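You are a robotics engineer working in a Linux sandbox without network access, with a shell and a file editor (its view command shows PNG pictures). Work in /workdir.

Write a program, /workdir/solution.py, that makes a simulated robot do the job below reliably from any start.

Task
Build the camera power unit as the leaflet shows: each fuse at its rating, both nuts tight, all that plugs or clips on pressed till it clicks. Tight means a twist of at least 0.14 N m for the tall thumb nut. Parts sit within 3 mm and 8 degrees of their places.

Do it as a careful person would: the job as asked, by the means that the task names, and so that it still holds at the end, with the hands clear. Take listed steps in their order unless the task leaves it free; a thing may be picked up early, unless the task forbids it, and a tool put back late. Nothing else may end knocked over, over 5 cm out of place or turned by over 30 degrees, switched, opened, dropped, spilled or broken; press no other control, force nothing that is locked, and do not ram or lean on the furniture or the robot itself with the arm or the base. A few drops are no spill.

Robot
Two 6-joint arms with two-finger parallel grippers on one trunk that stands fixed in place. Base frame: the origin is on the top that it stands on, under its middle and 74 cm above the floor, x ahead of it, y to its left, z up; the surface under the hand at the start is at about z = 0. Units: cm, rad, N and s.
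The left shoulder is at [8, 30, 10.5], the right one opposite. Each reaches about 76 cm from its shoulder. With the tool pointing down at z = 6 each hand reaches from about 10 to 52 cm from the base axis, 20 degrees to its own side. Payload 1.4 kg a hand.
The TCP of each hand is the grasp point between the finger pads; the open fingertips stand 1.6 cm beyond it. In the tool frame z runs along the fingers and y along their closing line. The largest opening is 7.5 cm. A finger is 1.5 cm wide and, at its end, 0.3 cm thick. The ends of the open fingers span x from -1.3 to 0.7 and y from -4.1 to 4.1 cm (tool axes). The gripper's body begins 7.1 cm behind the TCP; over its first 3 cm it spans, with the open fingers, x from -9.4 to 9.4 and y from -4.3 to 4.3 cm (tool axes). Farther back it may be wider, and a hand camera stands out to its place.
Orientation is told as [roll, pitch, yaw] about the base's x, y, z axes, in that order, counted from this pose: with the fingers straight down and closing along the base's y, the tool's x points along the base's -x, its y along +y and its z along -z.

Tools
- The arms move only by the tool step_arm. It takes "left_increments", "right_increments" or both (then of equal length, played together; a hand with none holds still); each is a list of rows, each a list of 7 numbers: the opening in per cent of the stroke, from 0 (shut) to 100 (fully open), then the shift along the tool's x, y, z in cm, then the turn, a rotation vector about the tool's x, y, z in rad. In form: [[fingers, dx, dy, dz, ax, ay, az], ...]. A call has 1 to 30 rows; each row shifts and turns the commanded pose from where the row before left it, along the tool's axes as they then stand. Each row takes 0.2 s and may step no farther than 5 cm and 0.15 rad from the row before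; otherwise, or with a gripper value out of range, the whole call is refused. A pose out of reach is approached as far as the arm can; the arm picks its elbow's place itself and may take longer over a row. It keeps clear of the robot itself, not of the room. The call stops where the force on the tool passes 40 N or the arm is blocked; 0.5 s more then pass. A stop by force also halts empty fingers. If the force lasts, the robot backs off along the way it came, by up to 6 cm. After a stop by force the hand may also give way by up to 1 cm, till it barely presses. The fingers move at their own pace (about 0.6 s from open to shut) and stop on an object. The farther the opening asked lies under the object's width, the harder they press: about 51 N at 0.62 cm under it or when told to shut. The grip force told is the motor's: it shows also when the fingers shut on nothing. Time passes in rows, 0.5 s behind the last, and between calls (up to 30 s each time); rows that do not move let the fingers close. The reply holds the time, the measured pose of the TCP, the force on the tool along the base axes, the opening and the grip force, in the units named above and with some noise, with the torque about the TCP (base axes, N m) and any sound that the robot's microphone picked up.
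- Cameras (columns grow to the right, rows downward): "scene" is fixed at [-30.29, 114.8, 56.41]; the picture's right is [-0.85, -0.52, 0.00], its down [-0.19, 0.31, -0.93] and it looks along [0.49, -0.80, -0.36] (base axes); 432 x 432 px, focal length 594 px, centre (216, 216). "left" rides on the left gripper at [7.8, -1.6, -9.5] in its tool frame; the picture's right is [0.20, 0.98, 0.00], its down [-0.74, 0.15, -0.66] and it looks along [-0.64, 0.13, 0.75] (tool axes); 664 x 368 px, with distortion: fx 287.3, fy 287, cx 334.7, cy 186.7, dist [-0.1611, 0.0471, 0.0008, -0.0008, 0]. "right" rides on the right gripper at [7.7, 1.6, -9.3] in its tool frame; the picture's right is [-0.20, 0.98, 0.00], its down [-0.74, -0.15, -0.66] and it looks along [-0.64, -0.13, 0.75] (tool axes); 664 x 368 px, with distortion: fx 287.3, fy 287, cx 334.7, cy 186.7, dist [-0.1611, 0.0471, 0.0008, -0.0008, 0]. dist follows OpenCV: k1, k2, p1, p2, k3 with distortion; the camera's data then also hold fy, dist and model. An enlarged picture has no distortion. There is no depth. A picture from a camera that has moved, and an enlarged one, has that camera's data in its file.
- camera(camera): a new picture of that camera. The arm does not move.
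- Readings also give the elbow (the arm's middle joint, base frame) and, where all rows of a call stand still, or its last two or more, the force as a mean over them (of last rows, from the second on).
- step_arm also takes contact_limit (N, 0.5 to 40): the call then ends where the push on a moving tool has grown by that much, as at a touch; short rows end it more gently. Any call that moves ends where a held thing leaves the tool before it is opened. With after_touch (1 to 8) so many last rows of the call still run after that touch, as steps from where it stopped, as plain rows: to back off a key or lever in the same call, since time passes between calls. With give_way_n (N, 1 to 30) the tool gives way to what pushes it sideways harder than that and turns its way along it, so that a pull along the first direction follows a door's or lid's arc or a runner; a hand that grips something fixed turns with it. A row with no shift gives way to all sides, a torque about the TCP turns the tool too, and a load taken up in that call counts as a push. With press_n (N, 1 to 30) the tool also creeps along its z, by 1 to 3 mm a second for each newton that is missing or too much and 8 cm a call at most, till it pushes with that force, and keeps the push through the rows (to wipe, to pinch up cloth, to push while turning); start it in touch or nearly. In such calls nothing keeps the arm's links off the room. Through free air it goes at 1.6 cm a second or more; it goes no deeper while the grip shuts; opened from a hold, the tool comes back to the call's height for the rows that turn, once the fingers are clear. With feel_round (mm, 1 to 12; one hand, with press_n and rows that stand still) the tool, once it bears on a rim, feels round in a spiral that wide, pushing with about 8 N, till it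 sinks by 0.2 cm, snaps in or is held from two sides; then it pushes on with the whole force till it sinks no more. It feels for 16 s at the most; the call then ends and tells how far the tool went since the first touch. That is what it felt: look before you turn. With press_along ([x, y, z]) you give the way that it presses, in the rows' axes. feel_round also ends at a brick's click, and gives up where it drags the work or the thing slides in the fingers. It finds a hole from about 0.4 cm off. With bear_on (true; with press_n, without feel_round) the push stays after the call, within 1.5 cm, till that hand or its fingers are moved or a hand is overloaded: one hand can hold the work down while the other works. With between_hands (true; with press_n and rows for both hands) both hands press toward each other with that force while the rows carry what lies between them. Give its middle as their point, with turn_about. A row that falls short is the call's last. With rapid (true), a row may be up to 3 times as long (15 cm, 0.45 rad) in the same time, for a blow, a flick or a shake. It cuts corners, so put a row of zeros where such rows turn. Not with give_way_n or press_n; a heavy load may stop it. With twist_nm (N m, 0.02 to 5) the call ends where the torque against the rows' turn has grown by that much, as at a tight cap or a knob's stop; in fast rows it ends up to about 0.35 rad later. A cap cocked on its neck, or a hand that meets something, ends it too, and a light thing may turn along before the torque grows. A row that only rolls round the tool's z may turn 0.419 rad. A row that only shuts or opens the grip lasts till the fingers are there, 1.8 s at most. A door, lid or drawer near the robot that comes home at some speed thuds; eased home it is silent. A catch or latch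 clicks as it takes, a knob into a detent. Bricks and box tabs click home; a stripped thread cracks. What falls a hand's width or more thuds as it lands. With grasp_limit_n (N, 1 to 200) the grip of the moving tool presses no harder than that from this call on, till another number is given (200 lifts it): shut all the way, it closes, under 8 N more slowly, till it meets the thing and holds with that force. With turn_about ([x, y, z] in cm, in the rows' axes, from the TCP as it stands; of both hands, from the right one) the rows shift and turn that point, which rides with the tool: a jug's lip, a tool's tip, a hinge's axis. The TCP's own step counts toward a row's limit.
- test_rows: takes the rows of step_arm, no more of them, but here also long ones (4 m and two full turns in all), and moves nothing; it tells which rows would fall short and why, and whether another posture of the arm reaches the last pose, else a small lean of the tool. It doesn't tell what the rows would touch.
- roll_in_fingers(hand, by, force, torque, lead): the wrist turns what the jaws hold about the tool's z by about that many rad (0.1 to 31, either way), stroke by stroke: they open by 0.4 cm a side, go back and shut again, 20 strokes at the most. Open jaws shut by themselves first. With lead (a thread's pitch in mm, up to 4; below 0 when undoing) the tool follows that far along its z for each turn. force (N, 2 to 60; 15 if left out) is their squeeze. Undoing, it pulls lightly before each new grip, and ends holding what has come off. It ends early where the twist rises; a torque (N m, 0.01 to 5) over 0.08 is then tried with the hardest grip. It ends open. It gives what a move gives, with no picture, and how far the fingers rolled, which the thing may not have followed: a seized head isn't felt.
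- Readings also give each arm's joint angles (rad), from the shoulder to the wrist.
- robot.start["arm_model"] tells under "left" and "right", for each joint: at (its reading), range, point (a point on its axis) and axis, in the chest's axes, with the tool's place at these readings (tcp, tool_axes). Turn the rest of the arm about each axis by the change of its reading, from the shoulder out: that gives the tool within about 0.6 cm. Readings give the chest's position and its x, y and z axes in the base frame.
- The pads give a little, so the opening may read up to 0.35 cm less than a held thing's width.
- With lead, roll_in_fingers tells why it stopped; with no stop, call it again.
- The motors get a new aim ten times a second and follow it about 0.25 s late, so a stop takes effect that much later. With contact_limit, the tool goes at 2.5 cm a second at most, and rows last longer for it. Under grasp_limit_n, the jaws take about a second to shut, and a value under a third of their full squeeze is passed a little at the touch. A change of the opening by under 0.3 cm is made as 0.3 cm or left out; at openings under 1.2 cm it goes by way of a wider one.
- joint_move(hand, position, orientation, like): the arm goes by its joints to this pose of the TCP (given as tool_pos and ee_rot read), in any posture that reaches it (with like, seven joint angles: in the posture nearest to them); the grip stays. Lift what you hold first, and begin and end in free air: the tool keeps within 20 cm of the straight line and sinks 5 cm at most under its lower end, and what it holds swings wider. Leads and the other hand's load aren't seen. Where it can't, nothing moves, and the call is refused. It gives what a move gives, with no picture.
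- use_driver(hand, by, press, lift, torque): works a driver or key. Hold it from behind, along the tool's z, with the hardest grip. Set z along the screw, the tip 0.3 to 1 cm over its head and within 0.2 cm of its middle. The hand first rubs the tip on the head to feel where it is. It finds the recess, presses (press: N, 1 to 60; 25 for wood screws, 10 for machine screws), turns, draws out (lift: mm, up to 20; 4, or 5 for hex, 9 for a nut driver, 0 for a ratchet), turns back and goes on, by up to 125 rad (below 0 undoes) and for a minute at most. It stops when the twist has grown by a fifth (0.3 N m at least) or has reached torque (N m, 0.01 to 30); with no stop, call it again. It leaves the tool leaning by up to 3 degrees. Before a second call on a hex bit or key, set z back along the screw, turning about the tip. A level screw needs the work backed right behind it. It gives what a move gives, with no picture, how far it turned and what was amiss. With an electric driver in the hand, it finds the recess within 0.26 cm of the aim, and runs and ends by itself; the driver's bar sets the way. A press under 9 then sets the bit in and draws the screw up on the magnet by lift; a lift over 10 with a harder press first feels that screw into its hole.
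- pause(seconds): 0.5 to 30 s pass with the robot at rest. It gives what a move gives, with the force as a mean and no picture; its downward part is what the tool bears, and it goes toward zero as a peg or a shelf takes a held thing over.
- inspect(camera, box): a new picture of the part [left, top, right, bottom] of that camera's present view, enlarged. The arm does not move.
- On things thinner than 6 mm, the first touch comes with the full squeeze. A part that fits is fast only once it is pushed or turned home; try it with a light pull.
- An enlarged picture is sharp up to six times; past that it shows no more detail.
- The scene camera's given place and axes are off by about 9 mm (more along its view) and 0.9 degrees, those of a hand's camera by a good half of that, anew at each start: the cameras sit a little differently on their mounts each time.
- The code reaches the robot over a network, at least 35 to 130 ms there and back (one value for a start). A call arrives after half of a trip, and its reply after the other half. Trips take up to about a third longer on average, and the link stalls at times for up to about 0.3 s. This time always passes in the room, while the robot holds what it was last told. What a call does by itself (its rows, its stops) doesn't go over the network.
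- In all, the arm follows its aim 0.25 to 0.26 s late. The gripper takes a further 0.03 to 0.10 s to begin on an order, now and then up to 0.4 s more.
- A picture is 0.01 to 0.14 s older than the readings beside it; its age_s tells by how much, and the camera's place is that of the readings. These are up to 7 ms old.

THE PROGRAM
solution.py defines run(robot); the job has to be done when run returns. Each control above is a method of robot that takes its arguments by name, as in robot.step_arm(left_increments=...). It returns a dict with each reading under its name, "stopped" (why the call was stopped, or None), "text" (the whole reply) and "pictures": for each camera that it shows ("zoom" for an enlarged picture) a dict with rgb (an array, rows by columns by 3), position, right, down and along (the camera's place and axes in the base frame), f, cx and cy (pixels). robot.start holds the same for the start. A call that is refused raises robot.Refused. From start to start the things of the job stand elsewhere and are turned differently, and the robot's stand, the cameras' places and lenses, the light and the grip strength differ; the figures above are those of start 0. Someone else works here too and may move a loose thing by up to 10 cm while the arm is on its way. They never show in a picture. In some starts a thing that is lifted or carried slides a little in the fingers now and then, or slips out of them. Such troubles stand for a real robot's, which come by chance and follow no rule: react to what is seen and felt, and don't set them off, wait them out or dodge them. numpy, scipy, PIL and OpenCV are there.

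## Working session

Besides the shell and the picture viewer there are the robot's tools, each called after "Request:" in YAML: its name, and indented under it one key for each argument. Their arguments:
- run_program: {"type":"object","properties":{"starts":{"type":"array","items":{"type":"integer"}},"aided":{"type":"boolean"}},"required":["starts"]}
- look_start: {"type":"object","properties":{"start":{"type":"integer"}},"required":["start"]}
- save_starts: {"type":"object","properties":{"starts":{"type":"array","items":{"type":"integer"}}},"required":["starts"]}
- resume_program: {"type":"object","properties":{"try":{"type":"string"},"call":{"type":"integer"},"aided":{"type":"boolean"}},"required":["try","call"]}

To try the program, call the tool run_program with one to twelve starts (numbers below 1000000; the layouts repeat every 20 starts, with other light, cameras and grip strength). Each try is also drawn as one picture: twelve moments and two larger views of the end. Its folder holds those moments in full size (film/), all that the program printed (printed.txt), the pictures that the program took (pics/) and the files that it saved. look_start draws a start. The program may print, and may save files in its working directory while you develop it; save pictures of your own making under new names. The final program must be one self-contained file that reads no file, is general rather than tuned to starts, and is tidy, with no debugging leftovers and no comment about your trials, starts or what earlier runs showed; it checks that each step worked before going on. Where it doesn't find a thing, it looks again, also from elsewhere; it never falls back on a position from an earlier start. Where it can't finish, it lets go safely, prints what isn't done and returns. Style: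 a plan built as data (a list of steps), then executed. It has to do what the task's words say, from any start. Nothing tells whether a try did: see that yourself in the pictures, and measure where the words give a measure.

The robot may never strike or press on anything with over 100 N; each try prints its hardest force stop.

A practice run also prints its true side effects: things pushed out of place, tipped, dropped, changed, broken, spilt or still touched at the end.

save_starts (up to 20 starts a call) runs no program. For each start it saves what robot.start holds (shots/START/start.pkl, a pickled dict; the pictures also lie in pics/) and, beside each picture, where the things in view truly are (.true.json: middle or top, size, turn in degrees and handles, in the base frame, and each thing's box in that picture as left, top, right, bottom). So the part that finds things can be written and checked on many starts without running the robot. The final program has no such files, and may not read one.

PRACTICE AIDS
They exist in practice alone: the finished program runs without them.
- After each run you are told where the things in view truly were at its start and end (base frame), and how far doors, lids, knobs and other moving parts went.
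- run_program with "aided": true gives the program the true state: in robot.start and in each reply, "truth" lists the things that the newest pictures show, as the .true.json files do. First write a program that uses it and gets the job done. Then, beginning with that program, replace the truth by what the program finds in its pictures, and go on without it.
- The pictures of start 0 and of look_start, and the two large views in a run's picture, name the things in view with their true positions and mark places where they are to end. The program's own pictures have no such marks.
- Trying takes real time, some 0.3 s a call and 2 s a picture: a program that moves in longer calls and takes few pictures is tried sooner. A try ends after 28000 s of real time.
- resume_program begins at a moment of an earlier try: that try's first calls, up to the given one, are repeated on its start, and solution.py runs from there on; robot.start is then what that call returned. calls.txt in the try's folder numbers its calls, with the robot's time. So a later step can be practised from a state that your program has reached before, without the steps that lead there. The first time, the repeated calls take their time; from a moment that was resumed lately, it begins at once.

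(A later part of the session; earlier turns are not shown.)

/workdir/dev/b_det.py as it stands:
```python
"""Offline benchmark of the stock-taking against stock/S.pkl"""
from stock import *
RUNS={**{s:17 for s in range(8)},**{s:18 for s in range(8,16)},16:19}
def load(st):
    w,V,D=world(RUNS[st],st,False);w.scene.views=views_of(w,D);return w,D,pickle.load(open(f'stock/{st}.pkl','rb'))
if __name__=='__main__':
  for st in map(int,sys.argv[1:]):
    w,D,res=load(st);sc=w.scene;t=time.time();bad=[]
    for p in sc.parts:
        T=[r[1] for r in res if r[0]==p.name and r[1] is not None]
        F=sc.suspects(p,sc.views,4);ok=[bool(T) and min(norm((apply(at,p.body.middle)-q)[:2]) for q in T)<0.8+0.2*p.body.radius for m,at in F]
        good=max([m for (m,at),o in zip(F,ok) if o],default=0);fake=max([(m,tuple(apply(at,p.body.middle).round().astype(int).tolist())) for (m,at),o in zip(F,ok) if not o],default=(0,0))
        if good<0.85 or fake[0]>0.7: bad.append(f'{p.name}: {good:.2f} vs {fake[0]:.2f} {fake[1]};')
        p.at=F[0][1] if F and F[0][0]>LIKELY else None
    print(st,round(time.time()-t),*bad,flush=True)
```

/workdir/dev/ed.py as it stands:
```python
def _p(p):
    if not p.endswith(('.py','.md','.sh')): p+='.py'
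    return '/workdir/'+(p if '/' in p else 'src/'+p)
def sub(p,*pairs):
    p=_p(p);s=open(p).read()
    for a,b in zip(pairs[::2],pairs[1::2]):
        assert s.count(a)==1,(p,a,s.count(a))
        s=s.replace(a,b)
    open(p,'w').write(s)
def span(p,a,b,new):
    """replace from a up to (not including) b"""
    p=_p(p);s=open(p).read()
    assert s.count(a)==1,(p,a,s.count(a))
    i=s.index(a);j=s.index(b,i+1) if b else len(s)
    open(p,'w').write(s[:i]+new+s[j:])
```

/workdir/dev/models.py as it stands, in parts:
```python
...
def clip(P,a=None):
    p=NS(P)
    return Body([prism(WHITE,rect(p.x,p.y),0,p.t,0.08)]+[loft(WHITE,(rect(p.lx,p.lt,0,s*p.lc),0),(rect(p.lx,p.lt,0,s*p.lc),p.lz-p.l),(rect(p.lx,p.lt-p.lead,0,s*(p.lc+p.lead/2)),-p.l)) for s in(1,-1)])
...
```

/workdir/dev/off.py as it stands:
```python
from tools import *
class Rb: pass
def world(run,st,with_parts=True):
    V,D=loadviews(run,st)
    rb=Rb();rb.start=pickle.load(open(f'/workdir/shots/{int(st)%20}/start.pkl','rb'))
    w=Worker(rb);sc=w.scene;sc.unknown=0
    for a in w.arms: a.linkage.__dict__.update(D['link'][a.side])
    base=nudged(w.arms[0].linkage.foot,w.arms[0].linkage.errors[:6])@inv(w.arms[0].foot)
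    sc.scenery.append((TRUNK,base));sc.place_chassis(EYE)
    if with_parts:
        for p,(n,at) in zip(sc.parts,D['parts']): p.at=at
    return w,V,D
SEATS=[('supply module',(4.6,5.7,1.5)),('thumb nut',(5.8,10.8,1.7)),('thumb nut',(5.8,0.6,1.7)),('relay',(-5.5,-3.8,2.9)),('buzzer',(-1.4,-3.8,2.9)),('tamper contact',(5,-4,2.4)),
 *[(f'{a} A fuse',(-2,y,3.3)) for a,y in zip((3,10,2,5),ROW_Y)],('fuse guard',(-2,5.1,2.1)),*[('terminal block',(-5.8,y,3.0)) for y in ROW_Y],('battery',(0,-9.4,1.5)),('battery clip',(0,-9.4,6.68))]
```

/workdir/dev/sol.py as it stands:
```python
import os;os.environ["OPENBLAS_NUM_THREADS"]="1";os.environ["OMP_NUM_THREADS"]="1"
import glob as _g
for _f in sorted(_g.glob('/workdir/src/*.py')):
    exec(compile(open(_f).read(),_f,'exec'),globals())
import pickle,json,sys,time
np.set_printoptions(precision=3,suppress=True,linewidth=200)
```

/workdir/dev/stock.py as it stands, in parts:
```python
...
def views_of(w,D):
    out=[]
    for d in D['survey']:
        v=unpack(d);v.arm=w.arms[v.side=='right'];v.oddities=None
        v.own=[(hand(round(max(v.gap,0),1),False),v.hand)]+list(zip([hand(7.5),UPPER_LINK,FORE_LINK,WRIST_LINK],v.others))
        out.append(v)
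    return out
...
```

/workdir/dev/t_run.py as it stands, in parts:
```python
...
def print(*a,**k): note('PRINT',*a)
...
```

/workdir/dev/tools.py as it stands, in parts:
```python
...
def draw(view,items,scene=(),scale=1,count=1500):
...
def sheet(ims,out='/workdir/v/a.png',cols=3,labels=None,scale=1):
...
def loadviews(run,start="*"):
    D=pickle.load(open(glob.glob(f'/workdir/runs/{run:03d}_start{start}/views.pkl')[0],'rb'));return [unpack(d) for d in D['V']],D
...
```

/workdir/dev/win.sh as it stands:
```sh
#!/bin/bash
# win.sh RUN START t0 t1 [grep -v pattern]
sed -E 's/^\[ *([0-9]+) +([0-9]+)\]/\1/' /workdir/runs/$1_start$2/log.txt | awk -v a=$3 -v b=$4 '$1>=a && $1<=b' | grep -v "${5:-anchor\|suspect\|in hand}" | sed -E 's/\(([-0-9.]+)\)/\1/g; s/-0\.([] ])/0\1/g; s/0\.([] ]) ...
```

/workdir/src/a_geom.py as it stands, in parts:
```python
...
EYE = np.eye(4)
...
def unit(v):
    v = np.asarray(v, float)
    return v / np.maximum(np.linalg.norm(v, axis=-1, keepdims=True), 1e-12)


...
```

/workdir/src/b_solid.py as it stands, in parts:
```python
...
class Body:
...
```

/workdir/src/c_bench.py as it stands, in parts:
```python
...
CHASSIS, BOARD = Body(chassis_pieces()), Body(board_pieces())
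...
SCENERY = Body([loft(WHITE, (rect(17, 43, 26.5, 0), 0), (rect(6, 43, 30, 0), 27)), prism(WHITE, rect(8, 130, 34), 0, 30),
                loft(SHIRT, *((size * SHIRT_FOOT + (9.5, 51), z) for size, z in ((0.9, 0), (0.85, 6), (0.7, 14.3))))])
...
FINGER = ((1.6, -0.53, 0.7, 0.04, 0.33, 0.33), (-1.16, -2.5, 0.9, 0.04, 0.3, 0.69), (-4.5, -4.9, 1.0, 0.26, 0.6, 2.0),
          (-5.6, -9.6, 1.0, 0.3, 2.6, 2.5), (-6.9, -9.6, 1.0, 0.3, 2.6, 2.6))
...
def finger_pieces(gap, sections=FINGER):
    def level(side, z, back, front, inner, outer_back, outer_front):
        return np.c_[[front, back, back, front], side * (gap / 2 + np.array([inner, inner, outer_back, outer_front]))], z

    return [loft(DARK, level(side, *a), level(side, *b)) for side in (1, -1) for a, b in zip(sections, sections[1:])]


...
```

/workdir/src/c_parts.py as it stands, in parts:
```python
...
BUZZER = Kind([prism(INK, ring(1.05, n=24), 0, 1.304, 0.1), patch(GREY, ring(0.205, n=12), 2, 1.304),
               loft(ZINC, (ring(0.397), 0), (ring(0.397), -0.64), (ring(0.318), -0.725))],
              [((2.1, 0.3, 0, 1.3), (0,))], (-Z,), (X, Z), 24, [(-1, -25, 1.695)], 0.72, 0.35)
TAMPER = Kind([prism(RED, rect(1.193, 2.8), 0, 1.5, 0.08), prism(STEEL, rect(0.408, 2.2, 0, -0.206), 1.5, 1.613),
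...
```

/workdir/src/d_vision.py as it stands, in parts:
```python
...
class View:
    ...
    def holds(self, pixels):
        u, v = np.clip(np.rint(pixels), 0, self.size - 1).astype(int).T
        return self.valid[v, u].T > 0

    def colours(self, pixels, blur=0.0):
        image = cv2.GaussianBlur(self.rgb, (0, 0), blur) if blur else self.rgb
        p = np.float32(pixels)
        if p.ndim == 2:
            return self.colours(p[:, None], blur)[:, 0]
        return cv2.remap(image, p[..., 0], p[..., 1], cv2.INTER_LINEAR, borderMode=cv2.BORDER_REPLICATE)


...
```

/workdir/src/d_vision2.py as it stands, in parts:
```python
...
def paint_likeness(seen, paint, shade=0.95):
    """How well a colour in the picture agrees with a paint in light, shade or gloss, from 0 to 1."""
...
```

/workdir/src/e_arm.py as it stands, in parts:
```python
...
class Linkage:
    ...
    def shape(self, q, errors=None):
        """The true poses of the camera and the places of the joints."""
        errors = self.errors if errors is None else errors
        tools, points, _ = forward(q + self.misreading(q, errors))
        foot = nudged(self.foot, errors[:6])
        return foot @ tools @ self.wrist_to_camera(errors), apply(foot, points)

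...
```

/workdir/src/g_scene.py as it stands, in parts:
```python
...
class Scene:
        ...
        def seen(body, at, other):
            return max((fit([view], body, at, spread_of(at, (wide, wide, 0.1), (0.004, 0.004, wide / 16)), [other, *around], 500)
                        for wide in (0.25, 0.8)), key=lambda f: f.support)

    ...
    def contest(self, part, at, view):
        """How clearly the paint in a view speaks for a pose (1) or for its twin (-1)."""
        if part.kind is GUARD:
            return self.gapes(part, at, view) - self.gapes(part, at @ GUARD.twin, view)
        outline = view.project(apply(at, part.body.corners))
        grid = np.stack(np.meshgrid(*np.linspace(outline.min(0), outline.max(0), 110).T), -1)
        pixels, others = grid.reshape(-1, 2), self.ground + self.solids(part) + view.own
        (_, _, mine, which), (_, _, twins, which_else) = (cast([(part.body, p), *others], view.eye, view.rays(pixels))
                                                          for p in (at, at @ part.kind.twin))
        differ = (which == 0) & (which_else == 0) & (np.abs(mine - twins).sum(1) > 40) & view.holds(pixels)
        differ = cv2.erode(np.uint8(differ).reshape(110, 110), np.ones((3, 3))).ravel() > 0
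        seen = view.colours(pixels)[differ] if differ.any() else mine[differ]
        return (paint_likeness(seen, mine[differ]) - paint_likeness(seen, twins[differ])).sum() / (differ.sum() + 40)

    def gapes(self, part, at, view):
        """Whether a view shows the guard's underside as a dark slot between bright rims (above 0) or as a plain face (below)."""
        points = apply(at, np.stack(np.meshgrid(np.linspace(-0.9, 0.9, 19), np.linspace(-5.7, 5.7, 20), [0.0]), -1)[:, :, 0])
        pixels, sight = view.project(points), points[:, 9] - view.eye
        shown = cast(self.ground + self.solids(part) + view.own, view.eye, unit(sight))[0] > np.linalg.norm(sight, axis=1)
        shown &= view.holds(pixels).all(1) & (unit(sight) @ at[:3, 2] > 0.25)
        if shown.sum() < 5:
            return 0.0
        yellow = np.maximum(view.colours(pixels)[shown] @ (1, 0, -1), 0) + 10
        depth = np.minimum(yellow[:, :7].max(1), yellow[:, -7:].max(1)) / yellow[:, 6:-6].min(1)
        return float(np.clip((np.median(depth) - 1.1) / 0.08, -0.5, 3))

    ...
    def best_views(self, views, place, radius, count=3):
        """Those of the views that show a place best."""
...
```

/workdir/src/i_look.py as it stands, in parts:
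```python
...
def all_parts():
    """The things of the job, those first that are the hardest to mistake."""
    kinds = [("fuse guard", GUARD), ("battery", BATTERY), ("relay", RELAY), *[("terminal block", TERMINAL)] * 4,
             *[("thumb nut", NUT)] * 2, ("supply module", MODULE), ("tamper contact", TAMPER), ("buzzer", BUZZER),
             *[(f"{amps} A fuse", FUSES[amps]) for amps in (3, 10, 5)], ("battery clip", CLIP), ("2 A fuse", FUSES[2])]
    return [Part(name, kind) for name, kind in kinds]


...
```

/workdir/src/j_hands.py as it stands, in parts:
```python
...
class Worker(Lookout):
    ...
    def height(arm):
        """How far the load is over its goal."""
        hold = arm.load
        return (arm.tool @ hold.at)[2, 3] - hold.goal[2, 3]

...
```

View /workdir/v/a.png

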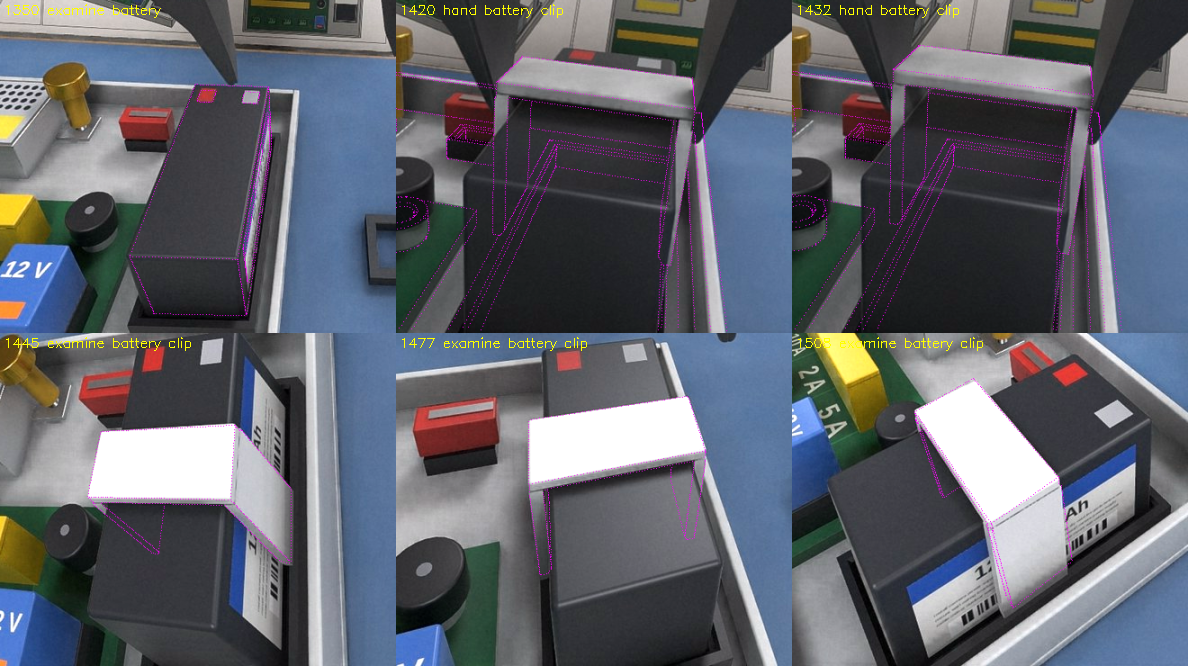

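```bash
cd /workdir; W=110 dev/win.sh 029 309 930 1460 "anchor\|suspect\|in hand\|  bear\|examine\|pushed [0-9]* 0 \|at part\|with hand" | head -64 | awk '{printf "%s | ", $0} NR%2==0{print ""}'
```

```text
930 PRINT relay: in place | 930 ===== buzzer call 634 | 
938 plan buzzer (2.94, [('r', True, .91, .62)]) | 943 sight buzzer .35 401 [ .11 -.02 -.02] [-.01 -.01 0] | 
943 OFF sight [ .38 -.24 -.72] tilt 138 | 949 gripped 1.96 2.1 56.8 | 
950 OFF hand [ .4 -.24 -.77] tilt 139 | 956 OFF hand [ .23 .1 -.88] tilt 179 | 
956 line up .59 [0 -.09 .23] [ .22 -.23 .25 -.02 -.01 0] | 958 OFF hand [ .1 .23 -.86] tilt 177 | 
958 line up .55 [ .13 -.05 .04] [ .19 -.07 -.05 .01 .01 .01] | 960 OFF hand [ .08 .34 -.86] tilt 178 | 
960 line up .55 [-.05 -.03 .03] [ .02 -.02 -.04 0 0 .01] | 961 bear .08 0 .0 -> [-.04 -.11 .01 0 0 0] [.6, .0, .6] | 
961 OFF hand [-.02 .3 -.91] tilt 178 | 961 stands at [-.01 -.07 -.01 -.01 -.01 .01] sight [-.14 -.79 .59] rest .35 | 
971 pushed 30 .05 [-.03 -.05 -.28] [ 0 0 0] [-1.0, -.9, 31.9] | 976 pushed 34 .04 [-.02 -.01 -.42] [ .01 0 0] [-2.9, -3.4, 33.7] | 
978 OFF hand [-.02 .5 -.99] tilt 179 | 978 stands at [ .15 .07 -.2 -.03 0 0] sight [-.16 -.79 .59] rest .35 | 
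979 bear -.2 1 .0 -> [ .03 .08 -.24 -.01 0 -.01] [3.9, 3.5, 2.8] | 981 sight buzzer .41 418 [-.1 -.15 .05] [ .03 0 -.01] | 
981 OFF sight [ .07 .17 -.9] tilt 180 | 981 left at [ .13 .22 -.19 -.03 0 -.02] sure True | 
1004 pushed 30 .05 [.12 .16 .1] [ .02 .01 0] [-2.4, -2.3, 30.3] | 1009 pushed 34 .04 [.12 .17 .11] [ .01 0 0] [-2.4, -4.0, 33.9] | 
1009 said right stopped in row 1 (right hand): the arm was blocked (hand on something outside); the commanded  | 1011 pressed home False | 
1011 PRINT buzzer: it does not click | 1029 plan buzzer False | 
1029 shove buzzer [-1.55 -4.23 3.91] .88 [-.92 -5.22 0] left | 1051 sight buzzer .5 479 [ .07 -.05 -.14] [0 0 0] | 
1056 said left stopped in row 15 (left hand): the force on the tool changed by as much as was asked; the comma | 1059 shoved [-.29 3.32 -1.06 -.05 0 -.02] [1.2, .1, 1.0] | 
1097 plan buzzer False | 1097 shove buzzer [-1.68 -6.24 2.86] 1.53 [4.23 .75 0] right | 
1110 sight buzzer .42 401 [ .08 .22 -.04] [ .01 -.01 -.01] | 1110 OFF sight [ .1 -.12 -.28] tilt 142 | 
1118 shoved [ .16 -.46 .24 .01 .01 0] [-3.0, -1.5, .1] | 1121 shove buzzer [ 1.72 -5.05 1.52] 1.77 [-1. -.84 0] left | 
1131 sight buzzer .45 276 [-.05 -.03 .08] [-.01 -.01 0] | 1131 OFF sight [ .08 -.07 -.91] tilt 180 | 
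1138 shoved [-.03 .39 .15 -.01 0 0] [1.6, -1.7, 1.1] | 1156 plan buzzer False | 
1156 shove buzzer [ 1.4 -5.72 2.51] 1.31 [ 2.15 -3.72 0] left | 1176 sight buzzer .43 381 [ .01 -.23 -.22] [0 0 0] | 
1176 OFF sight [ .01 -.26 -.21] tilt 180 | 1180 said left stopped in row 16 (left hand): the force on the tool changed by as much as was asked; the comma | 
1184 shoved [ 1.11 -1.67 -.63 .05 .03 -.02] [1.4, -1.4, .8] | 1217 plan buzzer (5.79, [('l', True, .27, .27)]) | 
1232 vacated 2 A fuse [ 17.54 -16.84 1.14] | 1232 sight buzzer .34 275 [ .14 -.09 .22] [0 -.01 0] | 
1232 OFF sight [-.01 -.16 -.76] tilt 180 | 1238 gripped 1.94 2.1 57.2 | 
1240 OFF hand [-.04 .07 -.71] tilt 179 | 1245 OFF hand [-.29 -.24 -.74] tilt 175 | 
1245 line up .54 [-.02 .08 .16] [-.02 .01 .12 .06 .02 .01] | 1247 OFF hand [-.17 -.2 -.73] tilt 179 | 
1247 line up .5 [-.1 -.1 .21] [-.07 -.21 .19 0 .02 0] | 1249 OFF hand [-.09 -.18 -.74] tilt 178 | 
1249 line up .46 [ .11 0 -.18] [ .15 -.08 -.16 0 0 0] | 1250 OFF hand [-.1 -.17 -.68] tilt 178 | 
1250 line up .5 [-.1 .13 .15] [-.05 .03 .14 .01 .01 .01] | 1252 bear .26 0 .0 -> [ .01 -.03 .15 0 -.01 0] [-8.2, 5.2, -2.7] | 
```

```bash
cd /workdir; W=110 dev/win.sh 029 309 1873 2130 "anchor\|suspect\|in hand\|  bear\|pushed [0-9]* 0 \|at part\|with hand" | head -40 | awk '{printf "%s | ", $0} NR%2==0{print ""}'; echo; W=100 dev/win.sh 029 307 100 335 "anchor\|suspect\|OFF" | grep -v "stock" | head -30 | awk '{printf "%s | ", $0} NR%2==0{print ""}'
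```

```text
1873 PRINT 10 A fuse: in place | 1873 ===== 2 A fuse call 1334 | 
1873 shove 2 A fuse [ 17.51 -18. 1.11] 2.24 [-.79 -2.16 0] right | 1884 sight 2 A fuse .2 387 [-.12 -.05 .01] [0 .04 .12] | 
1884 OFF sight [ 17.89 -36.55 -.78] tilt 0 | 1889 said right stopped in row 3 (right hand): the force on the tool changed by as much as was asked; the comm | 
1890 shoved [-1.38 -1.39 .21 -.01 0 -.01] [-7.0, -4.6, -2.0] | 1893 examine 2 A fuse [.89, .88, .85] [.97, .75, .74] .22 .0 | 
1893 OFF examine [ 17.82 -37.21 -1.36] tilt 0 | 1893 shove 2 A fuse [ 17.2 -18.71 1.18] 2.26 [-1. .84 0] right | 
1903 sight 2 A fuse .19 271 [ .25 -.04 -.05] [-.01 .13 .05] | 1903 OFF sight [ 17.95 -37.25 -.76] tilt 0 | 
1910 shoved [-.04 .08 .65 .01 0 0] [2.7, .8, .9] | 1913 examine 2 A fuse [.52, .51, .5] [.91, .52, .45, .37] .39 .0 | 
1913 OFF examine [ 16.75 -36.62 -.55] tilt 0 | 1918 examine 2 A fuse [.47, .46, -.0] [.57, .5, .46, .43] .07 .0 | 
1918 OFF examine [ 16.79 -36.52 -.44] tilt 0 | 1922 examine 2 A fuse [.37, .35, .35] [.6, .46, .44, .41] .14 .0 | 
1922 OFF examine [ 17.1 -36.22 -.1] tilt 0 | 1927 examine 2 A fuse [.93, .93, .9] [.71, .58, .43, .38] .13 .0 | 
1927 OFF examine [ 18.06 -35.7 -1.59] tilt 0 | 1954 examine 2 A fuse [.82, .77, .74] [1.07, 1.03, .71, .33] .03 .0 | 
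1954 OFF examine [ 18.31 -34.24 -.88] tilt 0 | 1961 examine 2 A fuse [1.4, 1.36, 1.33] [.83, .75, .7, .58] .08 .0 | 
1961 OFF examine [ 19.52 -34.5 -.8] tilt 0 | 1965 examine 2 A fuse [.71, .71, .69] [.8, .7, .67, .66] .1 .0 | 
1965 OFF examine [ 19.12 -34.27 -.55] tilt 0 | 1972 examine 2 A fuse [1.22, 1.04, 1.04] [.78, .5, .5, .44] .28 .0 | 
1972 OFF examine [ 19.05 -34.54 -.79] tilt 0 | 1975 examine 2 A fuse [.73, .71, .66] [.92, .57, .54, .37] .35 .0 | 
1975 OFF examine [ 6.18 -30.87 1.28] tilt 0 | 1982 examine 2 A fuse [.8, .68, .61] [.64, .63, .5, .47] .01 .0 | 
1982 OFF examine [ 6.1 -31.24 1.42] tilt 0 | 1990 examine 2 A fuse [.76, .61, .59] [.59, .55, .39, .36] .04 .0 | 
1990 OFF examine [ 7.7 -30.58 1.54] tilt 0 | 1996 examine 2 A fuse [.67, .57, .53] [.48, .43, .33, .31] .05 .0 | 
1996 OFF examine [ 7.38 -30.6 1.48] tilt 0 | 2000 examine 2 A fuse [.88, .84, .69] [.85, .7, .67] .15 .0 | 
2000 OFF examine [ -7.16 -30.16 1.5] tilt 0 | 2005 examine 2 A fuse [1.35, 1.22, 1.16] [.65, .56, .54, .41] .09 .0 | 

126 examine battery [1.68, 1.55, 1.26] [1.82, 1.61, .92] .9 .59 | 128 examine relay [1.5, 1.24, 1.03] [1.57, 1.26, .88] .7 1.04 | 
135 examine supply module [1.52, .71, .7] [1.74, .96, .84, .67] .9 1.31 | 139 examine battery clip [1.1, 1.07, 1.0] [.9, .88, .78] .02 .0 | 
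144 examine battery clip [1.0, .93, .89] [.76, .73, .63, .46] .03 .0 | 153 examine battery clip [.93, .83, .81] [.67, .4, .36] .27 .0 | 
160 examine battery clip [.99, .99, .95] [.54, .51, .45, .42] .04 .0 | 186 examine battery clip [.84, .83, .82] [.76, .75, .65, .64] .01 .0 | 
189 vacated fuse guard [ -8.72 -35.35 1.66] | 189 examine battery clip [.95, .91, .89] [.71, .69, .61, .52] .03 .0 | 
196 examine battery clip [.78, .76, .71] [.78, .69, .5, .48] .1 .0 | 203 examine battery clip [.91, .89, .88] [.56, .49, .48, .4] .07 .0 | 
214 examine battery clip [.88, .86, .74] [1.06, .98, .95, .22] .07 .0 | 218 examine battery clip [.86, .83, .82] [.79, .62, .6, .58] .17 .0 | 
225 examine battery clip [.95, .85, .79] [.88, .77, .66, .47] .1 .0 | 231 examine battery clip [.75, .73, .65] [.71, .65, .56, .42] .05 .0 | 
235 examine battery clip [.55, .52, .52] [.77, .71, .56, .15] .07 .0 | 238 examine battery clip [.67, .66, .65] [.69, .54, .52, .52] .15 .0 | 
243 examine battery clip [.87, .8, .72] [.75, .64, .56, .4] .1 .0 | 249 examine battery clip [.59, .56, .48] [.63, .59, .46, .43] .04 .0 | 
325 examine battery clip [1.21, .93, .85] [1.58, .97, .85] .61 .0 | 331 ratings [.81 .89 .8 .56 .41 .45 .45 .89 .9 .8 .71 .53 .72 .82 .9 .55] .16374099254608154 | 
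331 ===== supply module call 165 | 331 plan supply module (2.09, [('l', True, .62, .62)]) | 
335 sight supply module .62 680 [ .06 .09 -.05] [ 0 0 -.01] | 
```

```bash
cd /workdir; sed -n 1,53p src/c_parts.py | cut -c1-170; grep "suspect 2 A\|stock 2 A\|examine 2 A" runs/029_start309/log.txt | head -12 | cut -c1-110; grep "suspect battery clip\|stock battery clip" runs/029_start307/log.txt | head -14 | cut -c1-80; grep "examine buzzer" runs/029_start309/log.txt | head -3| cut -c1-110; rm -f v/*.png; cd dev; cat > x_v.py <<'E'
from tools import *
K={p.name:p.body for p in all_parts()};ims=[];L=[]
for a in sys.argv[1:]:
    r,s,*T=a.split(':');V,D=loadviews(int(r),s)
    for t in T:
        t,*n=t.split('/');v=min((v for v in V if not n or n[0] in v.name),key=lambda v:abs(v.time-float(t)))
        im=draw(v,[(K.get(v.name) or Body(finger_pieces(float(v.name.split()[1]),FINGER[:3])),v.part_at)],count=250)
        h,w=im.shape[:2];ims.append(im[:,max(0,w//2-184):w//2+184]);L.append(f'{s} {v.time:.0f} {v.tag} {v.name}')
sheet(ims,cols=4,labels=L,scale=0.8)
E
python3 x_v.py 29:309:936/buzz:943/buzz:956/buzz:981/buzz:200/2:1884/2 29:307:139/clip:325/clip
```

```text
# ======================================================================== the parts
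# Each is given as it stands in the unit: x away from the robot, z up from the face that it rests on there.

BRASS, YELLOW, LEMON, BLUE, RED = (170, 130, 40), (240, 200, 47), (250, 235, 90), (75, 128, 228), (215, 68, 66)
ORANGE, PURPLE, GREY, INK, ZINC = (250, 152, 75), (146, 88, 215), (168, 172, 180), (66, 66, 70), (200, 200, 205)
TILTS = np.array([rot(Z * yaw) @ turn_onto(up, Z) for up in spiral(100) for yaw in np.arange(24) * math.pi / 12])


class Kind:
    """A kind of part.

    grips: boxes (x, y, z from, z to) with the axes that the fingers may close along;
    rests, perches: its directions that point up when it lies steadily, or just lies;
    turns: how often it repeats in a turn about its z;
    holders: where it can be stood on the job board; entry: how far it sinks from first touch to its seat;
    rest: how much of that takes a firm push;
    telltale: the side whose marks tell it from its twin, the pose with the same outline;
    paint: the colour to look out for, if it is not that of its first piece.
    """

    def __init__(self, pieces, grips, rests, perches=(), turns=1, holders=(), entry=0.0, rest=0.0, squeeze=200,
                 fastening="click", telltale=None, paint=None):
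        self.body, self.entry, self.rest, self.squeeze, self.fastening = Body(pieces), entry, rest, squeeze, fastening
        self.grips = [(np.array([-x / 2, -y / 2, z0]), np.array([x / 2, y / 2, z1]), axis)
                      for (x, y, z0, z1), axes in grips for axis in axes]
        self.rests, self.steady = np.array([turn_onto(unit(up), Z) for up in (*rests, *perches)]), len(rests)
        self.alike = np.array([spin(Z * 2 * math.pi * k / turns) for k in range(turns)])
        self.holders = [shift(at) @ spin(Z * yaw) for at in holders for yaw in (0, math.pi)[:1 + (turns == 1)]]
        self.points, self.telltale, self.paint = self.body.outline(0.4), telltale, np.array(paint or pieces[0].colour, float)
        self.twin = spin(Z * math.pi) if turns == 1 else shift(Z * self.body.high[2]) @ spin(Y * math.pi)
        self.ups = (self.alike[:, None, :3, :3] @ self.rests[:, 2, :, None]).reshape(-1, 3)

    def lean(self, at):
        """By how much poses lean from the nearest way in which the part lies on flat ground."""
        return np.arccos(np.minimum((at[..., 2, :3] @ self.ups.T).max(-1), 1))


def plug(colour, dx, dy, key, length):
    def outline(x, y, cut):
        return np.array([(x, y), (x, -y), (cut - x, -y), (-x, cut - y), (-x, y - cut), (cut - x, y)])

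    full, tip = outline(dx / 2, dy / 2, key), outline(dx / 2 - 0.087, dy / 2 - 0.087, key - 0.05)
    return loft(colour, (full, 0), (full, 0.12 - length), (tip, -length))


def fuse(colour):
    blades = [loft(STEEL, (rect(0.14, 0.53, 0, y), 0), (rect(0.14, 0.53, 0, y), -0.56), (rect(0.04, 0.46, 0, y), -0.68))
              for y in (0.47, -0.47)]
    return Kind([prism(colour, rect(0.5, 1.84), 0, 1.04, 0.06), prism(colour, rect(0.555, 1.9), 1.04, 1.24, 0.05), *blades],
                [((0.52, 1.87, 0, 1.24), (0, 1)), ((0.3, 1.4, -0.68, 1.24), (2,))], (X, -X), (-Z, Y, -Y), 2,
                [(-0.5, y, 1.635) for y in HOLDER_Y], 0.68, 0.5)


[ 104 195] suspect 2 A fuse [ 16.4 -15.3 0.4] 2 1.04
[ 104 195] suspect 2 A fuse [-0.5 18.5 1.92] 2 0.76
[ 104 196] suspect 2 A fuse [-0.5 23. 1.92] 2 0.24
[ 104 197] suspect 2 A fuse [-0.5 27.5 1.92] 2 0.2
[ 104 197] suspect 2 A fuse [16.4 -3. 0.4] 2 0.7
[ 104 198] suspect 2 A fuse [16.7 -6.3 0.4] 2 0.71
[ 104 198] suspect 2 A fuse [ 6.2 37.8 0.4] 2 0.58
[ 104 198] stock 2 A fuse 1.04 [ 17.14 -15.22 1.09]
[ 165 267] examine 2 A fuse [(1.17), (1.17), (1.16)] [(0.88), (0.85), (0.85), (0.7)] 0.03 0.0
[ 172 276] examine 2 A fuse [(0.82), (0.78), (0.76)] [(0.67), (0.64), (0.63), (0.6)] 0.04 0.0
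[ 179 284] examine 2 A fuse [(1.02), (1.0), (0.95)] [(0.74), (0.57), (0.56), (0.55)] 0.17 0.0
[ 184 293] examine 2 A fuse [(1.27), (1.23), (1.17)] [(0.7), (0.57), (0.53), (0.52)] 0.14 0.0
[ 88 175] suspect battery clip [ 10.7 -34.8 2.5] 2 0.73
[ 88 176] suspect battery clip [ 3.5 36.9 1.6] 2 0.47
[ 88 177] suspect battery clip [15.8 3. 1.6] 2 0.77
[ 88 179] suspect battery clip [-3.1 41.4 1.6] 2 0.6
[ 88 179] stock battery clip 0.77 [17.31 2.27 3.3 ]
[ 174 288] suspect battery clip [15.5 11.4 1.6] 2 0.2
[ 174 289] suspect battery clip [15.5 -3.3 1.6] 2 0.57
[ 174 289] suspect battery clip [ 6.8 -3.6 3.1] 2 0.52
[ 174 289] suspect battery clip [-13. 12.6 1.6] 1 0.47
[ 174 290] suspect battery clip [ -2.8 -26.4 2.52] 2 0.42
[ 314 483] suspect battery clip [ 11. -35.1 2.5] 2 0.81
[ 314 483] suspect battery clip [ 6.5 36.6 1.6] 2 0.45
[ 314 484] suspect battery clip [ 15.5 -11.1 1.6] 2 0.53
[ 314 484] suspect battery clip [16.4 9. 1.6] 2 0.46
[ 934 1554] examine buzzer [(1.47), (1.41), (1.16)] [(1.48), (1.38)] 0.1 0.0
[ 938 1559] examine buzzer [(1.43), (1.34), (1.28)] [(1.43), (1.31), (0.85)] 0.12 0.0
[1012 1748] examine buzzer [(1.07), (0.77), (0.74)] [(1.3), (1.25), (1.01)] 0.05 0.0
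```

View /workdir/v/a.png

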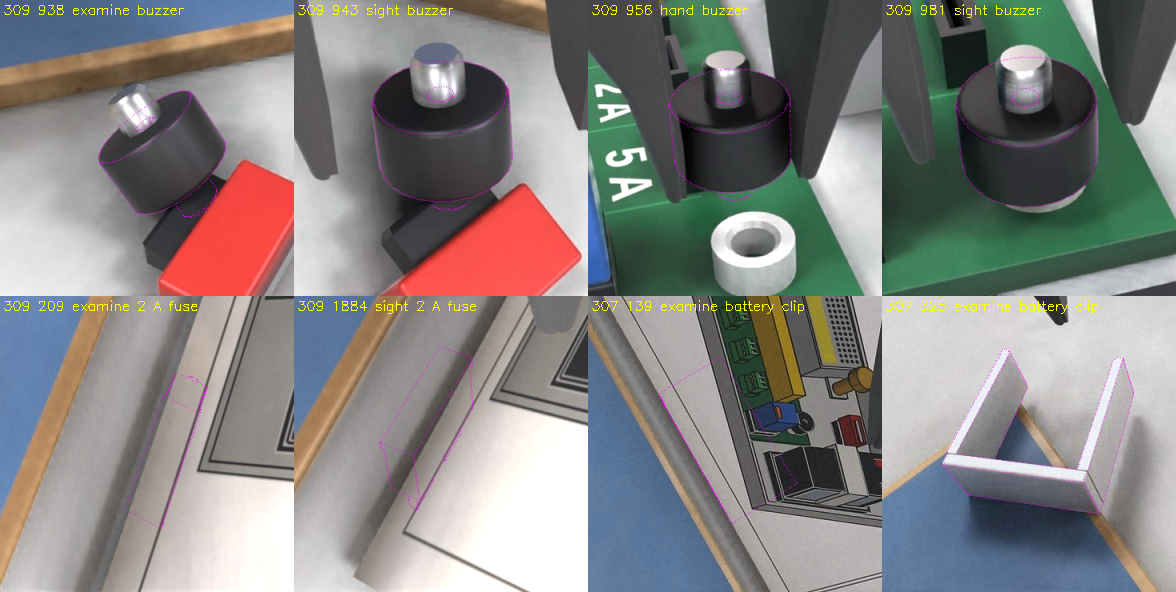

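```bash
cd /workdir; grep -n "SCENERY\|^BOARD\|def board_pieces" -A7 src/c_bench.py | cut -c1-180 | head -48; grep -n "def paint_likeness" -A8 src/d_vision*.py | cut -c1-170; cd dev; cat > x_ct.py <<'E'
from off import *
import glob
out={}
for d in sorted(glob.glob('/workdir/runs/02[69]_start*')):
    r,s=d.split('/')[-1].split('_start')
    try: w,V,D=world(int(r),s,False)
    except Exception as e: continue
    P={p.name:p for p in w.scene.parts}
    for name in('buzzer',):
        x=[]
        for v in V:
            if v.name==name and v.tag in('examine','hand','sight'):
                sight=unit(v.eye-v.part_at[:3,3])@v.part_at[:3,2]
                x.append('%s%.1f/%.1f'%(v.tag[0],w.scene.contest(P[name],v.part_at,v),sight))
        print(r,s,name,*x[:11])
E
python3 x_ct.py
```

```text
7:BOARD_TOP, FLOOR_TOP, PCB_TOP, WALL_TOP = 0.9, 1.5, 2.1, 3.3
8-FUSE_X, TERMINAL_X, ROW_Y = -2.0, -5.8, (10.2, 6.8, 3.4, 0.0)
9-STUDS, STUD_TOP = ((5.8, 10.8), (5.8, 0.6)), 2.7
10-HOLDER_Y = (18.5, 23.0, 27.5, 32.0)
11-
12-
13-def socket(colour, x, y, outer, inner, z0, z1, lead=0.09):
14-    return walls(colour, rect(*outer, x, y), rect(*inner, x, y), z0, z1, lead)
--
37:def board_pieces():
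38-    """The job board under the chassis, with the holders for the parts."""
39-    pieces = [prism(WOOD, rect(26.97, 71.98, 2.5), 0, BOARD_TOP, 0.1),
40-              prism(BOARD_BLUE, rect(26.18, 71.19, 2.5), 0.8, BOARD_TOP + 0.02)]
41-    holders = [(x, y, size, top) for y in HOLDER_Y
42-               for x, size, top in ((-0.5, (1.246, 2.593), 1.635), (-6.5, (1.909, 2.626), 1.793))]
43-    holders += [(-1, -18.5, (3.338, 2.728), 1.585), (-1, -25, (1.925, 1.925), 1.695), (-1, -31.5, (1.922, 2.921), 1.695)]
44-    for x, y, size, top in holders:
--
54:SCENERY = Body([loft(WHITE, (rect(17, 43, 26.5, 0), 0), (rect(6, 43, 30, 0), 27)), prism(WHITE, rect(8, 130, 34), 0, 30),
55-                loft(SHIRT, *((size * SHIRT_FOOT + (9.5, 51), z) for size, z in ((0.9, 0), (0.85, 6), (0.7, 14.3))))])
56-
57-
58-# ======================================================================== the hand
59-# In the tool frame; gap is the distance between the pads.
60-
61-
src/d_vision2.py:6:def paint_likeness(seen, paint, shade=0.95):
src/d_vision2.py-7-    """How well a colour in the picture agrees with a paint in light, shade or gloss, from 0 to 1."""
src/d_vision2.py-8-    a, b = seen.sum(-1, keepdims=True) + 30, paint.sum(-1, keepdims=True) + 30
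src/d_vision2.py-9-    tint, true_tint = (seen + 10) / a - 1 / 3, (paint + 10) / b - 1 / 3
src/d_vision2.py-10-    depth = np.clip((tint * true_tint).sum(-1, keepdims=True) / ((true_tint ** 2).sum(-1, keepdims=True) + 1e-6), 0.8, 1.25)
src/d_vision2.py-11-    hue = (((tint - depth * true_tint) / (0.04 + 8 / a)) ** 2).sum(-1)
src/d_vision2.py-12-    light = np.log(a / b)[..., 0]
src/d_vision2.py-13-    return np.exp(-hue / 2 - np.maximum(np.maximum(light - 0.15, -light - shade), 0) ** 2 / (2 * 0.25 ** 2))
src/d_vision2.py-14-
026 222 buzzer e-0.3/0.8 s0.3/0.8 h0.8/0.7 h0.7/0.7 h0.7/0.7 h0.7/0.7 h0.7/0.7 h0.7/0.7 h0.6/0.7 s0.0/0.8
026 223 buzzer e-0.3/0.8 s-0.3/0.8 h0.6/0.7 h0.0/0.7 h0.0/0.7 h-0.0/0.6 s-0.5/0.7
026 231 buzzer e0.2/0.8 s0.0/0.8 h0.7/0.7 h0.8/0.7 h0.8/0.7 h0.7/0.7 s-0.1/0.8
026 232 buzzer e-0.4/0.8 s0.6/0.8 e-0.1/0.8 s0.4/0.8 h0.7/0.7 h0.8/0.7 h0.8/0.7 h0.7/0.7 h0.7/0.7 h0.7/0.7 h0.7/0.7
029 303 buzzer e-0.4/0.8 s-0.3/0.8 h0.4/0.7 h0.7/0.7 h0.7/0.7 h0.7/0.7
029 304 buzzer e0.0/0.8 s0.0/0.8 h0.8/0.7 h0.8/0.7 h0.8/0.7 h0.8/0.7 h0.8/0.7
029 307 buzzer e-0.5/0.5 e-0.1/0.4 s0.0/0.0 h0.0/0.1 h0.0/0.0 h0.0/0.0 h0.0/0.1 h0.0/0.0 h0.0/0.1 s-0.4/0.2 s0.3/0.8
029 309 buzzer e-0.3/1.0 e-0.6/0.4 s-0.6/0.6 h-0.1/0.6 h-0.0/0.6 h-0.0/0.6 h-0.1/0.6 h-0.1/0.6 h-0.1/0.6 s-0.4/0.7 e0.3/-0.8
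```

```bash
cd /workdir/dev; cp -r ../src ../src_bak11; python3 - <<'E'
from ed import *
span('g_scene','        differ = (which == 0) & (which_else == 0)','    def gapes','''        shown, seen = (which == 0) & (which_else == 0) & view.holds(pixels), view.colours(pixels)
        differ = shown & (np.abs(mine - twins).sum(1) > (150 if part.kind is BUZZER else 40))
        differ = cv2.erode(np.uint8(differ).reshape(110, 110), np.ones((3, 3))).ravel() > 0
        if part.kind is BUZZER and shown.any():
            brightness = np.log(seen.sum(1) + 30)  # its pin is a mirror: of any colour, but brighter than the body
            votes = np.clip((brightness - np.median(brightness[shown])) / 0.35 - 1, -1, 1) * np.sign((mine - twins).sum(1))
        else:
            votes = paint_likeness(seen, mine) - paint_likeness(seen, twins)
        return votes[differ].sum() / (differ.sum() + 40)

''')
sub('c_parts','[(-1, -25, 1.695)], 0.72, 0.35)','[(-1, -25, 1.695)], 0.72, 0.35, telltale=Z)')
E
python3 x_ct.py; cat > x_st.py <<'E'
from b_det import *
w,V,D=world(29,309,False);print(w.scene.fixed.height(np.array([(x,-15,0.) for x in np.arange(15,22,0.5)])))
views=views_of(w,D);best=w.scene.best_views(views,np.array([17,-10,1.]),3,3)
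ims=[draw(v,[(SCENERY,EYE),(BOARD,EYE)],count=1500) for v in best[:2]];sheet(ims,cols=2)
E
rm -f ../v/*.png; python3 x_st.py
```

```text
026 222 buzzer e0.6/0.8 s0.3/0.8 h0.4/0.7 h0.7/0.7 h0.7/0.7 h0.7/0.7 h0.6/0.7 h0.6/0.7 h0.7/0.7 s0.5/0.8
026 223 buzzer e0.6/0.8 s0.4/0.8 h0.2/0.7 h-0.2/0.7 h-0.2/0.7 h0.4/0.6 s0.7/0.7
026 231 buzzer e0.9/0.8 s0.7/0.8 h0.8/0.7 h0.7/0.7 h0.7/0.7 h0.6/0.7 s0.3/0.8
026 232 buzzer e0.6/0.8 s0.9/0.8 e0.6/0.8 s0.4/0.8 h0.5/0.7 h0.8/0.7 h0.7/0.7 h0.6/0.7 h0.6/0.7 h0.6/0.7 h0.6/0.7
029 303 buzzer e0.6/0.8 s0.2/0.8 h-0.1/0.7 h0.8/0.7 h0.8/0.7 h0.8/0.7
029 304 buzzer e0.6/0.8 s0.4/0.8 h0.8/0.7 h0.8/0.7 h0.8/0.7 h0.8/0.7 h0.8/0.7
029 307 buzzer e-0.5/0.5 e0.4/0.4 s0.0/0.0 h0.0/0.1 h0.0/0.0 h0.0/0.0 h0.0/0.1 h0.0/0.0 h0.0/0.1 s-0.7/0.2 s-0.1/0.8
029 309 buzzer e-0.5/1.0 e-0.7/0.4 s-0.8/0.6 h0.0/0.6 h-0.0/0.6 h-0.0/0.6 h-0.0/0.6 h-0.1/0.6 h-0.1/0.6 s-0.6/0.7 e0.0/-0.8
[ 0.92  0.92  0.9   0.    0.    0.    0.12  1.62  3.12  4.62  6.12  7.62  9.12 10.62]
```

View /workdir/v/a.png

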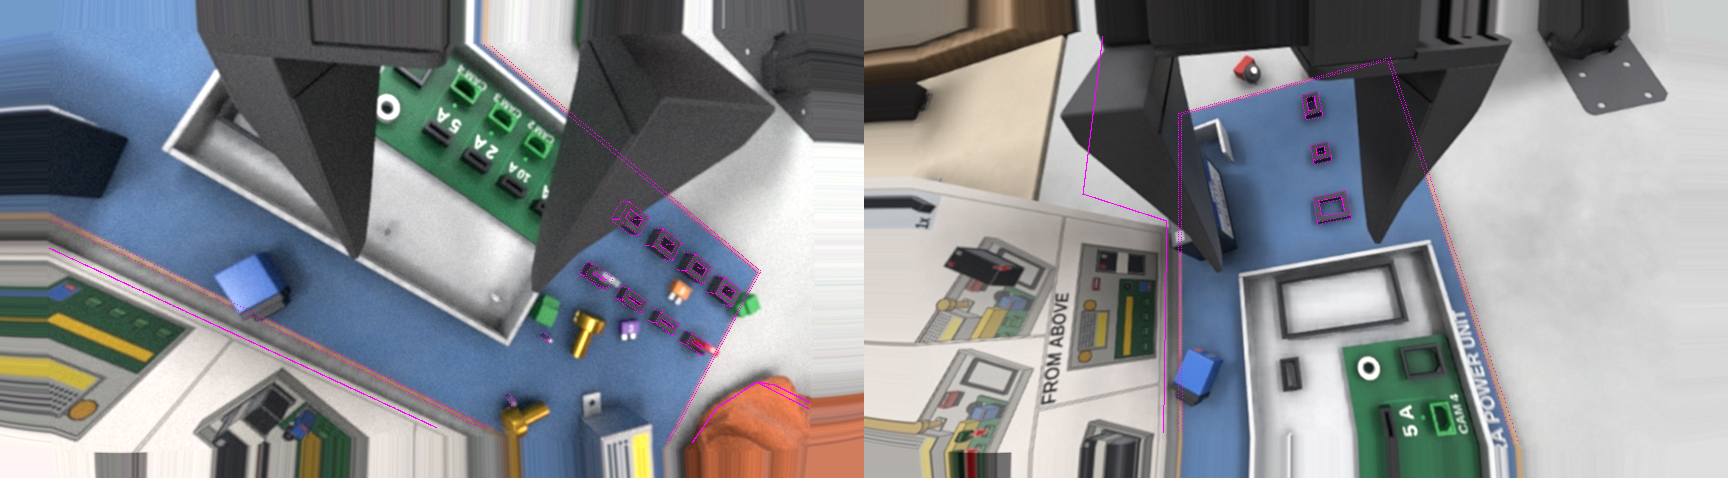

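```bash
cd /workdir; W=112 dev/win.sh 029 304 1557 1675 "anchor\|suspect\|  bear\|pushed [0-9]* 0 \|at part\|with hand\|OFF\|in hand" | head -36 | awk '{printf "%s | ", $0} NR%2==0{print ""}'; echo; W=112 dev/win.sh 029 307 1470 1495 "suspect\|  bear\|with hand" | tail -6;  W=112 dev/win.sh 029 307 1640 1962 "anchor\|suspect\|  bear\|pushed [0-9]* 0 \|at part\|with hand\|in hand\|line up" | head -44 | awk '{printf "%s | ", $0} NR%2==0{print ""}'
```

```text
1557 examine battery clip [.92, .84, .78] [1.46, .84, .66, .44] .62 .0 | 1557 plan battery clip (3.52, [('l', True, .98, .4)]) | 
1569 sight battery clip .4 702 [ .02 -.03 -.01] [.01 .01 0] | 1576 gripped 5.09 5.13 33.0 | 
1588 line up .35 [ .21 .16 -.41] [ .23 .29 -.51 0 .02 .01] | 1590 line up .34 [-.08 -.16 .03] [-.12 -.15 -.08 0 0 0] | 
1591 line up .38 [ .11 .05 -.11] [ .1 .06 -.09 0 0 0] | 1593 line up .38 [-.05 -.11 .13] [-.07 -.08 .13 0 0 0] | 
1595 bear 3.83 0 .0 -> [-.08 .05 3.71 0 0 0] [2.6, -2.8, .6] | 1596 bear 2.86 0 .0 -> [-.08 .05 2.78 0 0 0] [4.1, -5.8, 1.8] | 
1598 bear 1.93 0 .0 -> [-.04 .09 1.86 0 0 0] [1.7, -2.1, .2] | 1599 bear 1.01 0 .0 -> [-.03 .08 1.05 0 0 0] [-.1, -.2, .2] | 
1600 bear .2 0 .0 -> [ .04 .06 .34 0 -.01 0] [.4, -3.2, .4] | 1600 stands at [ .42 .05 .3 0 .29 .01] sight [-.98 -.1 .19] rest .2 | 
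1605 line up .46 [-.01 .04 -.24] [-.08 .07 -.24 0 .01 0] | 1607 line up .47 [ .06 -.01 .4] [ .03 .03 .4 -.01 -.01 .01] | 
1608 bear 4.1 0 .0 -> [-.09 .05 3.91 0 -.01 .01] [1.7, -3.0, 1.0] | 1610 bear 3.06 0 .0 -> [-.13 .11 3.11 0 -.01 .01] [-1.5, 3.7, -2.5] | 
1611 bear 2.26 0 .0 -> [-.09 .09 2.52 0 -.01 .01] [1.1, -1.3, .7] | 1612 bear 1.67 0 .0 -> [-.11 .06 2.19 -.01 -.01 .01] [.7, -.2, 1.4] | 
1615 bear 1.69 0 .3 -> [-.19 .08 1.68 -.01 -.01 0] [-1.2, 2.2, -1.0] | 1616 bear .83 0 .0 -> [-.17 .1 1.23 0 -.01 0] [.6, -1.3, 1.4] | 
1617 bear .38 0 .0 -> [-.14 .11 .69 -.01 -.01 .01] [.5, -1.6, 2.5] | 1618 bear -.16 0 .0 -> [-.09 .11 .42 -.01 -.01 0] [.6, -1.9, 2.9] | 
1618 stands at [-.22 .08 .45 -.02 -.02 0] sight [-.99 -.1 -.01] rest .2 | 1627 pushed 19 .05 [-.31 .07 .35] [ .01 0 0] [1.0, -2.3, 19.4] | 
1631 pushed 19 .04 [-.29 .1 .29] [ 0 -.01 0] [1.4, -2.6, 18.8] | 1633 stands at [ .56 .06 .18 -.01 .49 -.02] sight [-1. -.1 .02] rest .2 | 
1640 line up .38 [-.2 .04 -.32] [-.24 .09 -.41 0 0 0] | 1641 line up .39 [ .13 -.06 -.01] [ .12 -.01 -.02 0 0 0] | 
1643 line up .4 [-.02 0 -.01] [-.04 .02 -.04 0 0 0] | 1645 bear 3.66 0 .0 -> [-.03 -.01 3.77 0 0 0] [2.4, -3.1, .8] | 
1646 bear 2.92 0 .0 -> [-.13 0 3.08 0 0 0] [8.2, -13.6, 2.5] | 1647 bear 2.23 0 .0 -> [-.11 -.01 2.33 0 0 0] [2.2, -2.2, 1.6] | 
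1648 bear 1.48 0 .0 -> [-.03 .03 1.47 0 0 0] [1.7, -4.4, -.3] | 1650 bear .62 0 .0 -> [-.08 .02 .68 0 0 0] [1.3, -3.5, .5] | 

1487 in hand terminal block .28 254 [-.43 .07 -.09] [-.01 -.63 0] gap 1.52
1487 OFF hand [ .03 -.1 .37] tilt 41
1492 anchor right .63 777 [ .05 .02 -.01 0 0 0]
1492 sight terminal block .1 829 [-.08 .06 .08] [.07 .01 .02]
1492 OFF sight [-.05 -.04 .45] tilt 41
1492 PRINT terminal block: the other hand did not see it
1647 sight terminal block .58 624 [ .05 -.01 -.01] [0 .01 0] | 1652 gripped 1.52 1.64 54.3 | 
1665 bear -.05 0 .0 -> [-.17 .02 .41 -.01 0 0] [-.4, 5.2, .8] | 1667 bear -.09 0 .3 -> [-.16 .08 .05 -.01 0 -.01] [.6, 13.9, .2] | 
1667 stands at [-.03 .09 .1 -.01 -.01 -.01] sight [-.15 -.16 .98] rest .0 | 1668 bear .1 1 .0 -> [ .07 -.02 -.04 0 -.01 0] [-1.0, -15.8, -.8] | 
1670 sight terminal block .62 599 [ .1 -.07 .06] [-.01 -.01 0] | 1670 left at [-.04 .04 .01 0 0 0] sure True | 
1670 plan terminal block (2.17, [('l', True, .72, .72)]) | 1683 sight terminal block .59 729 [-.01 -.02 .01] [-.01 -.01 0] | 
1688 gripped 1.15 1.24 54.3 | 1703 bear .26 0 .0 -> [ .05 -.04 .41 0 -.01 0] [-.3, .5, 2.0] | 
1704 bear -.25 0 .0 -> [ .09 -.04 .07 0 -.01 0] [1.9, -.4, 2.9] | 1704 OFF hand [ .03 -1.33 .84] tilt 1 | 
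1704 stands at [ .01 -1.7 1.31 -1.51 -.01 -.02] sight [-.14 .75 .64] rest .15 | 1704 said left stopped in row 9 (left hand): the held thing left the tool; the commanded pose is now the measure | 
1707 PRINT terminal block: it slipped out of the fingers | 1728 examine terminal block [1.04, 1.04, .94] [.65, .65, .61, .55] .0 .42 | 
1728 OFF examine [-1.55 -.87 .16] tilt 0 | 1733 examine terminal block [1.16, 1.16, 1.14] [.64, .63, .62, .61] .01 -.13 | 
1733 OFF examine [-1.2 -1.07 .79] tilt 0 | 1736 examine terminal block [1.2, 1.07, 1.05] [.64, .6, .55, .48] .05 .32 | 
1736 OFF examine [-.65 .14 .7] tilt 0 | 1742 examine terminal block [1.08, 1.05, 1.02] [.67, .61, .59, .54] .06 .39 | 
1742 OFF examine [-.9 -.1 .66] tilt 0 | 1745 examine terminal block [1.22, 1.12, 1.12] [.79, .78, .74, .69] .01 .08 | 
1745 OFF examine [-.93 -.02 .51] tilt 0 | 1748 examine terminal block [1.23, 1.19, 1.18] [.78, .78, .71, .69] .0 .59 | 
1748 OFF examine [-.58 .03 .19] tilt 0 | 1753 examine terminal block [.97, .96, .88] [.77, .65, .63, .61] .11 .82 | 
1753 OFF examine [-1.18 .12 .3] tilt 0 | 1758 examine terminal block [1.05, 1.03, .99] [.71, .59, .51, .43] .11 1.11 | 
1758 OFF examine [-1.36 .47 .26] tilt 0 | 1762 examine terminal block [.89, .79, .65] [.88, .7, .69] .19 .72 | 
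1762 OFF examine [1.03 .72 .39] tilt 0 | 1768 examine terminal block [.86, .81, .75] [.61, .56, .5, .5] .05 1.14 | 
1768 OFF examine [1.11 .57 .28] tilt 0 | 1775 examine terminal block [.81, .77, .75] [.56, .51, .4, .4] .06 1.85 | 
1775 OFF examine [1.2 .69 .01] tilt 0 | 1854 examine terminal block [1.0, .94, .87] [1.22, .98, .86] .36 .81 | 
1854 plan terminal block (2.04, [('r', True, .72, .72)]) | 1865 sight terminal block .51 649 [-.05 .05 .03] [-.02 .02 .01] | 
1870 gripped .0 1.24 39.1 | 1872 PRINT terminal block: the grip missed it | 
```

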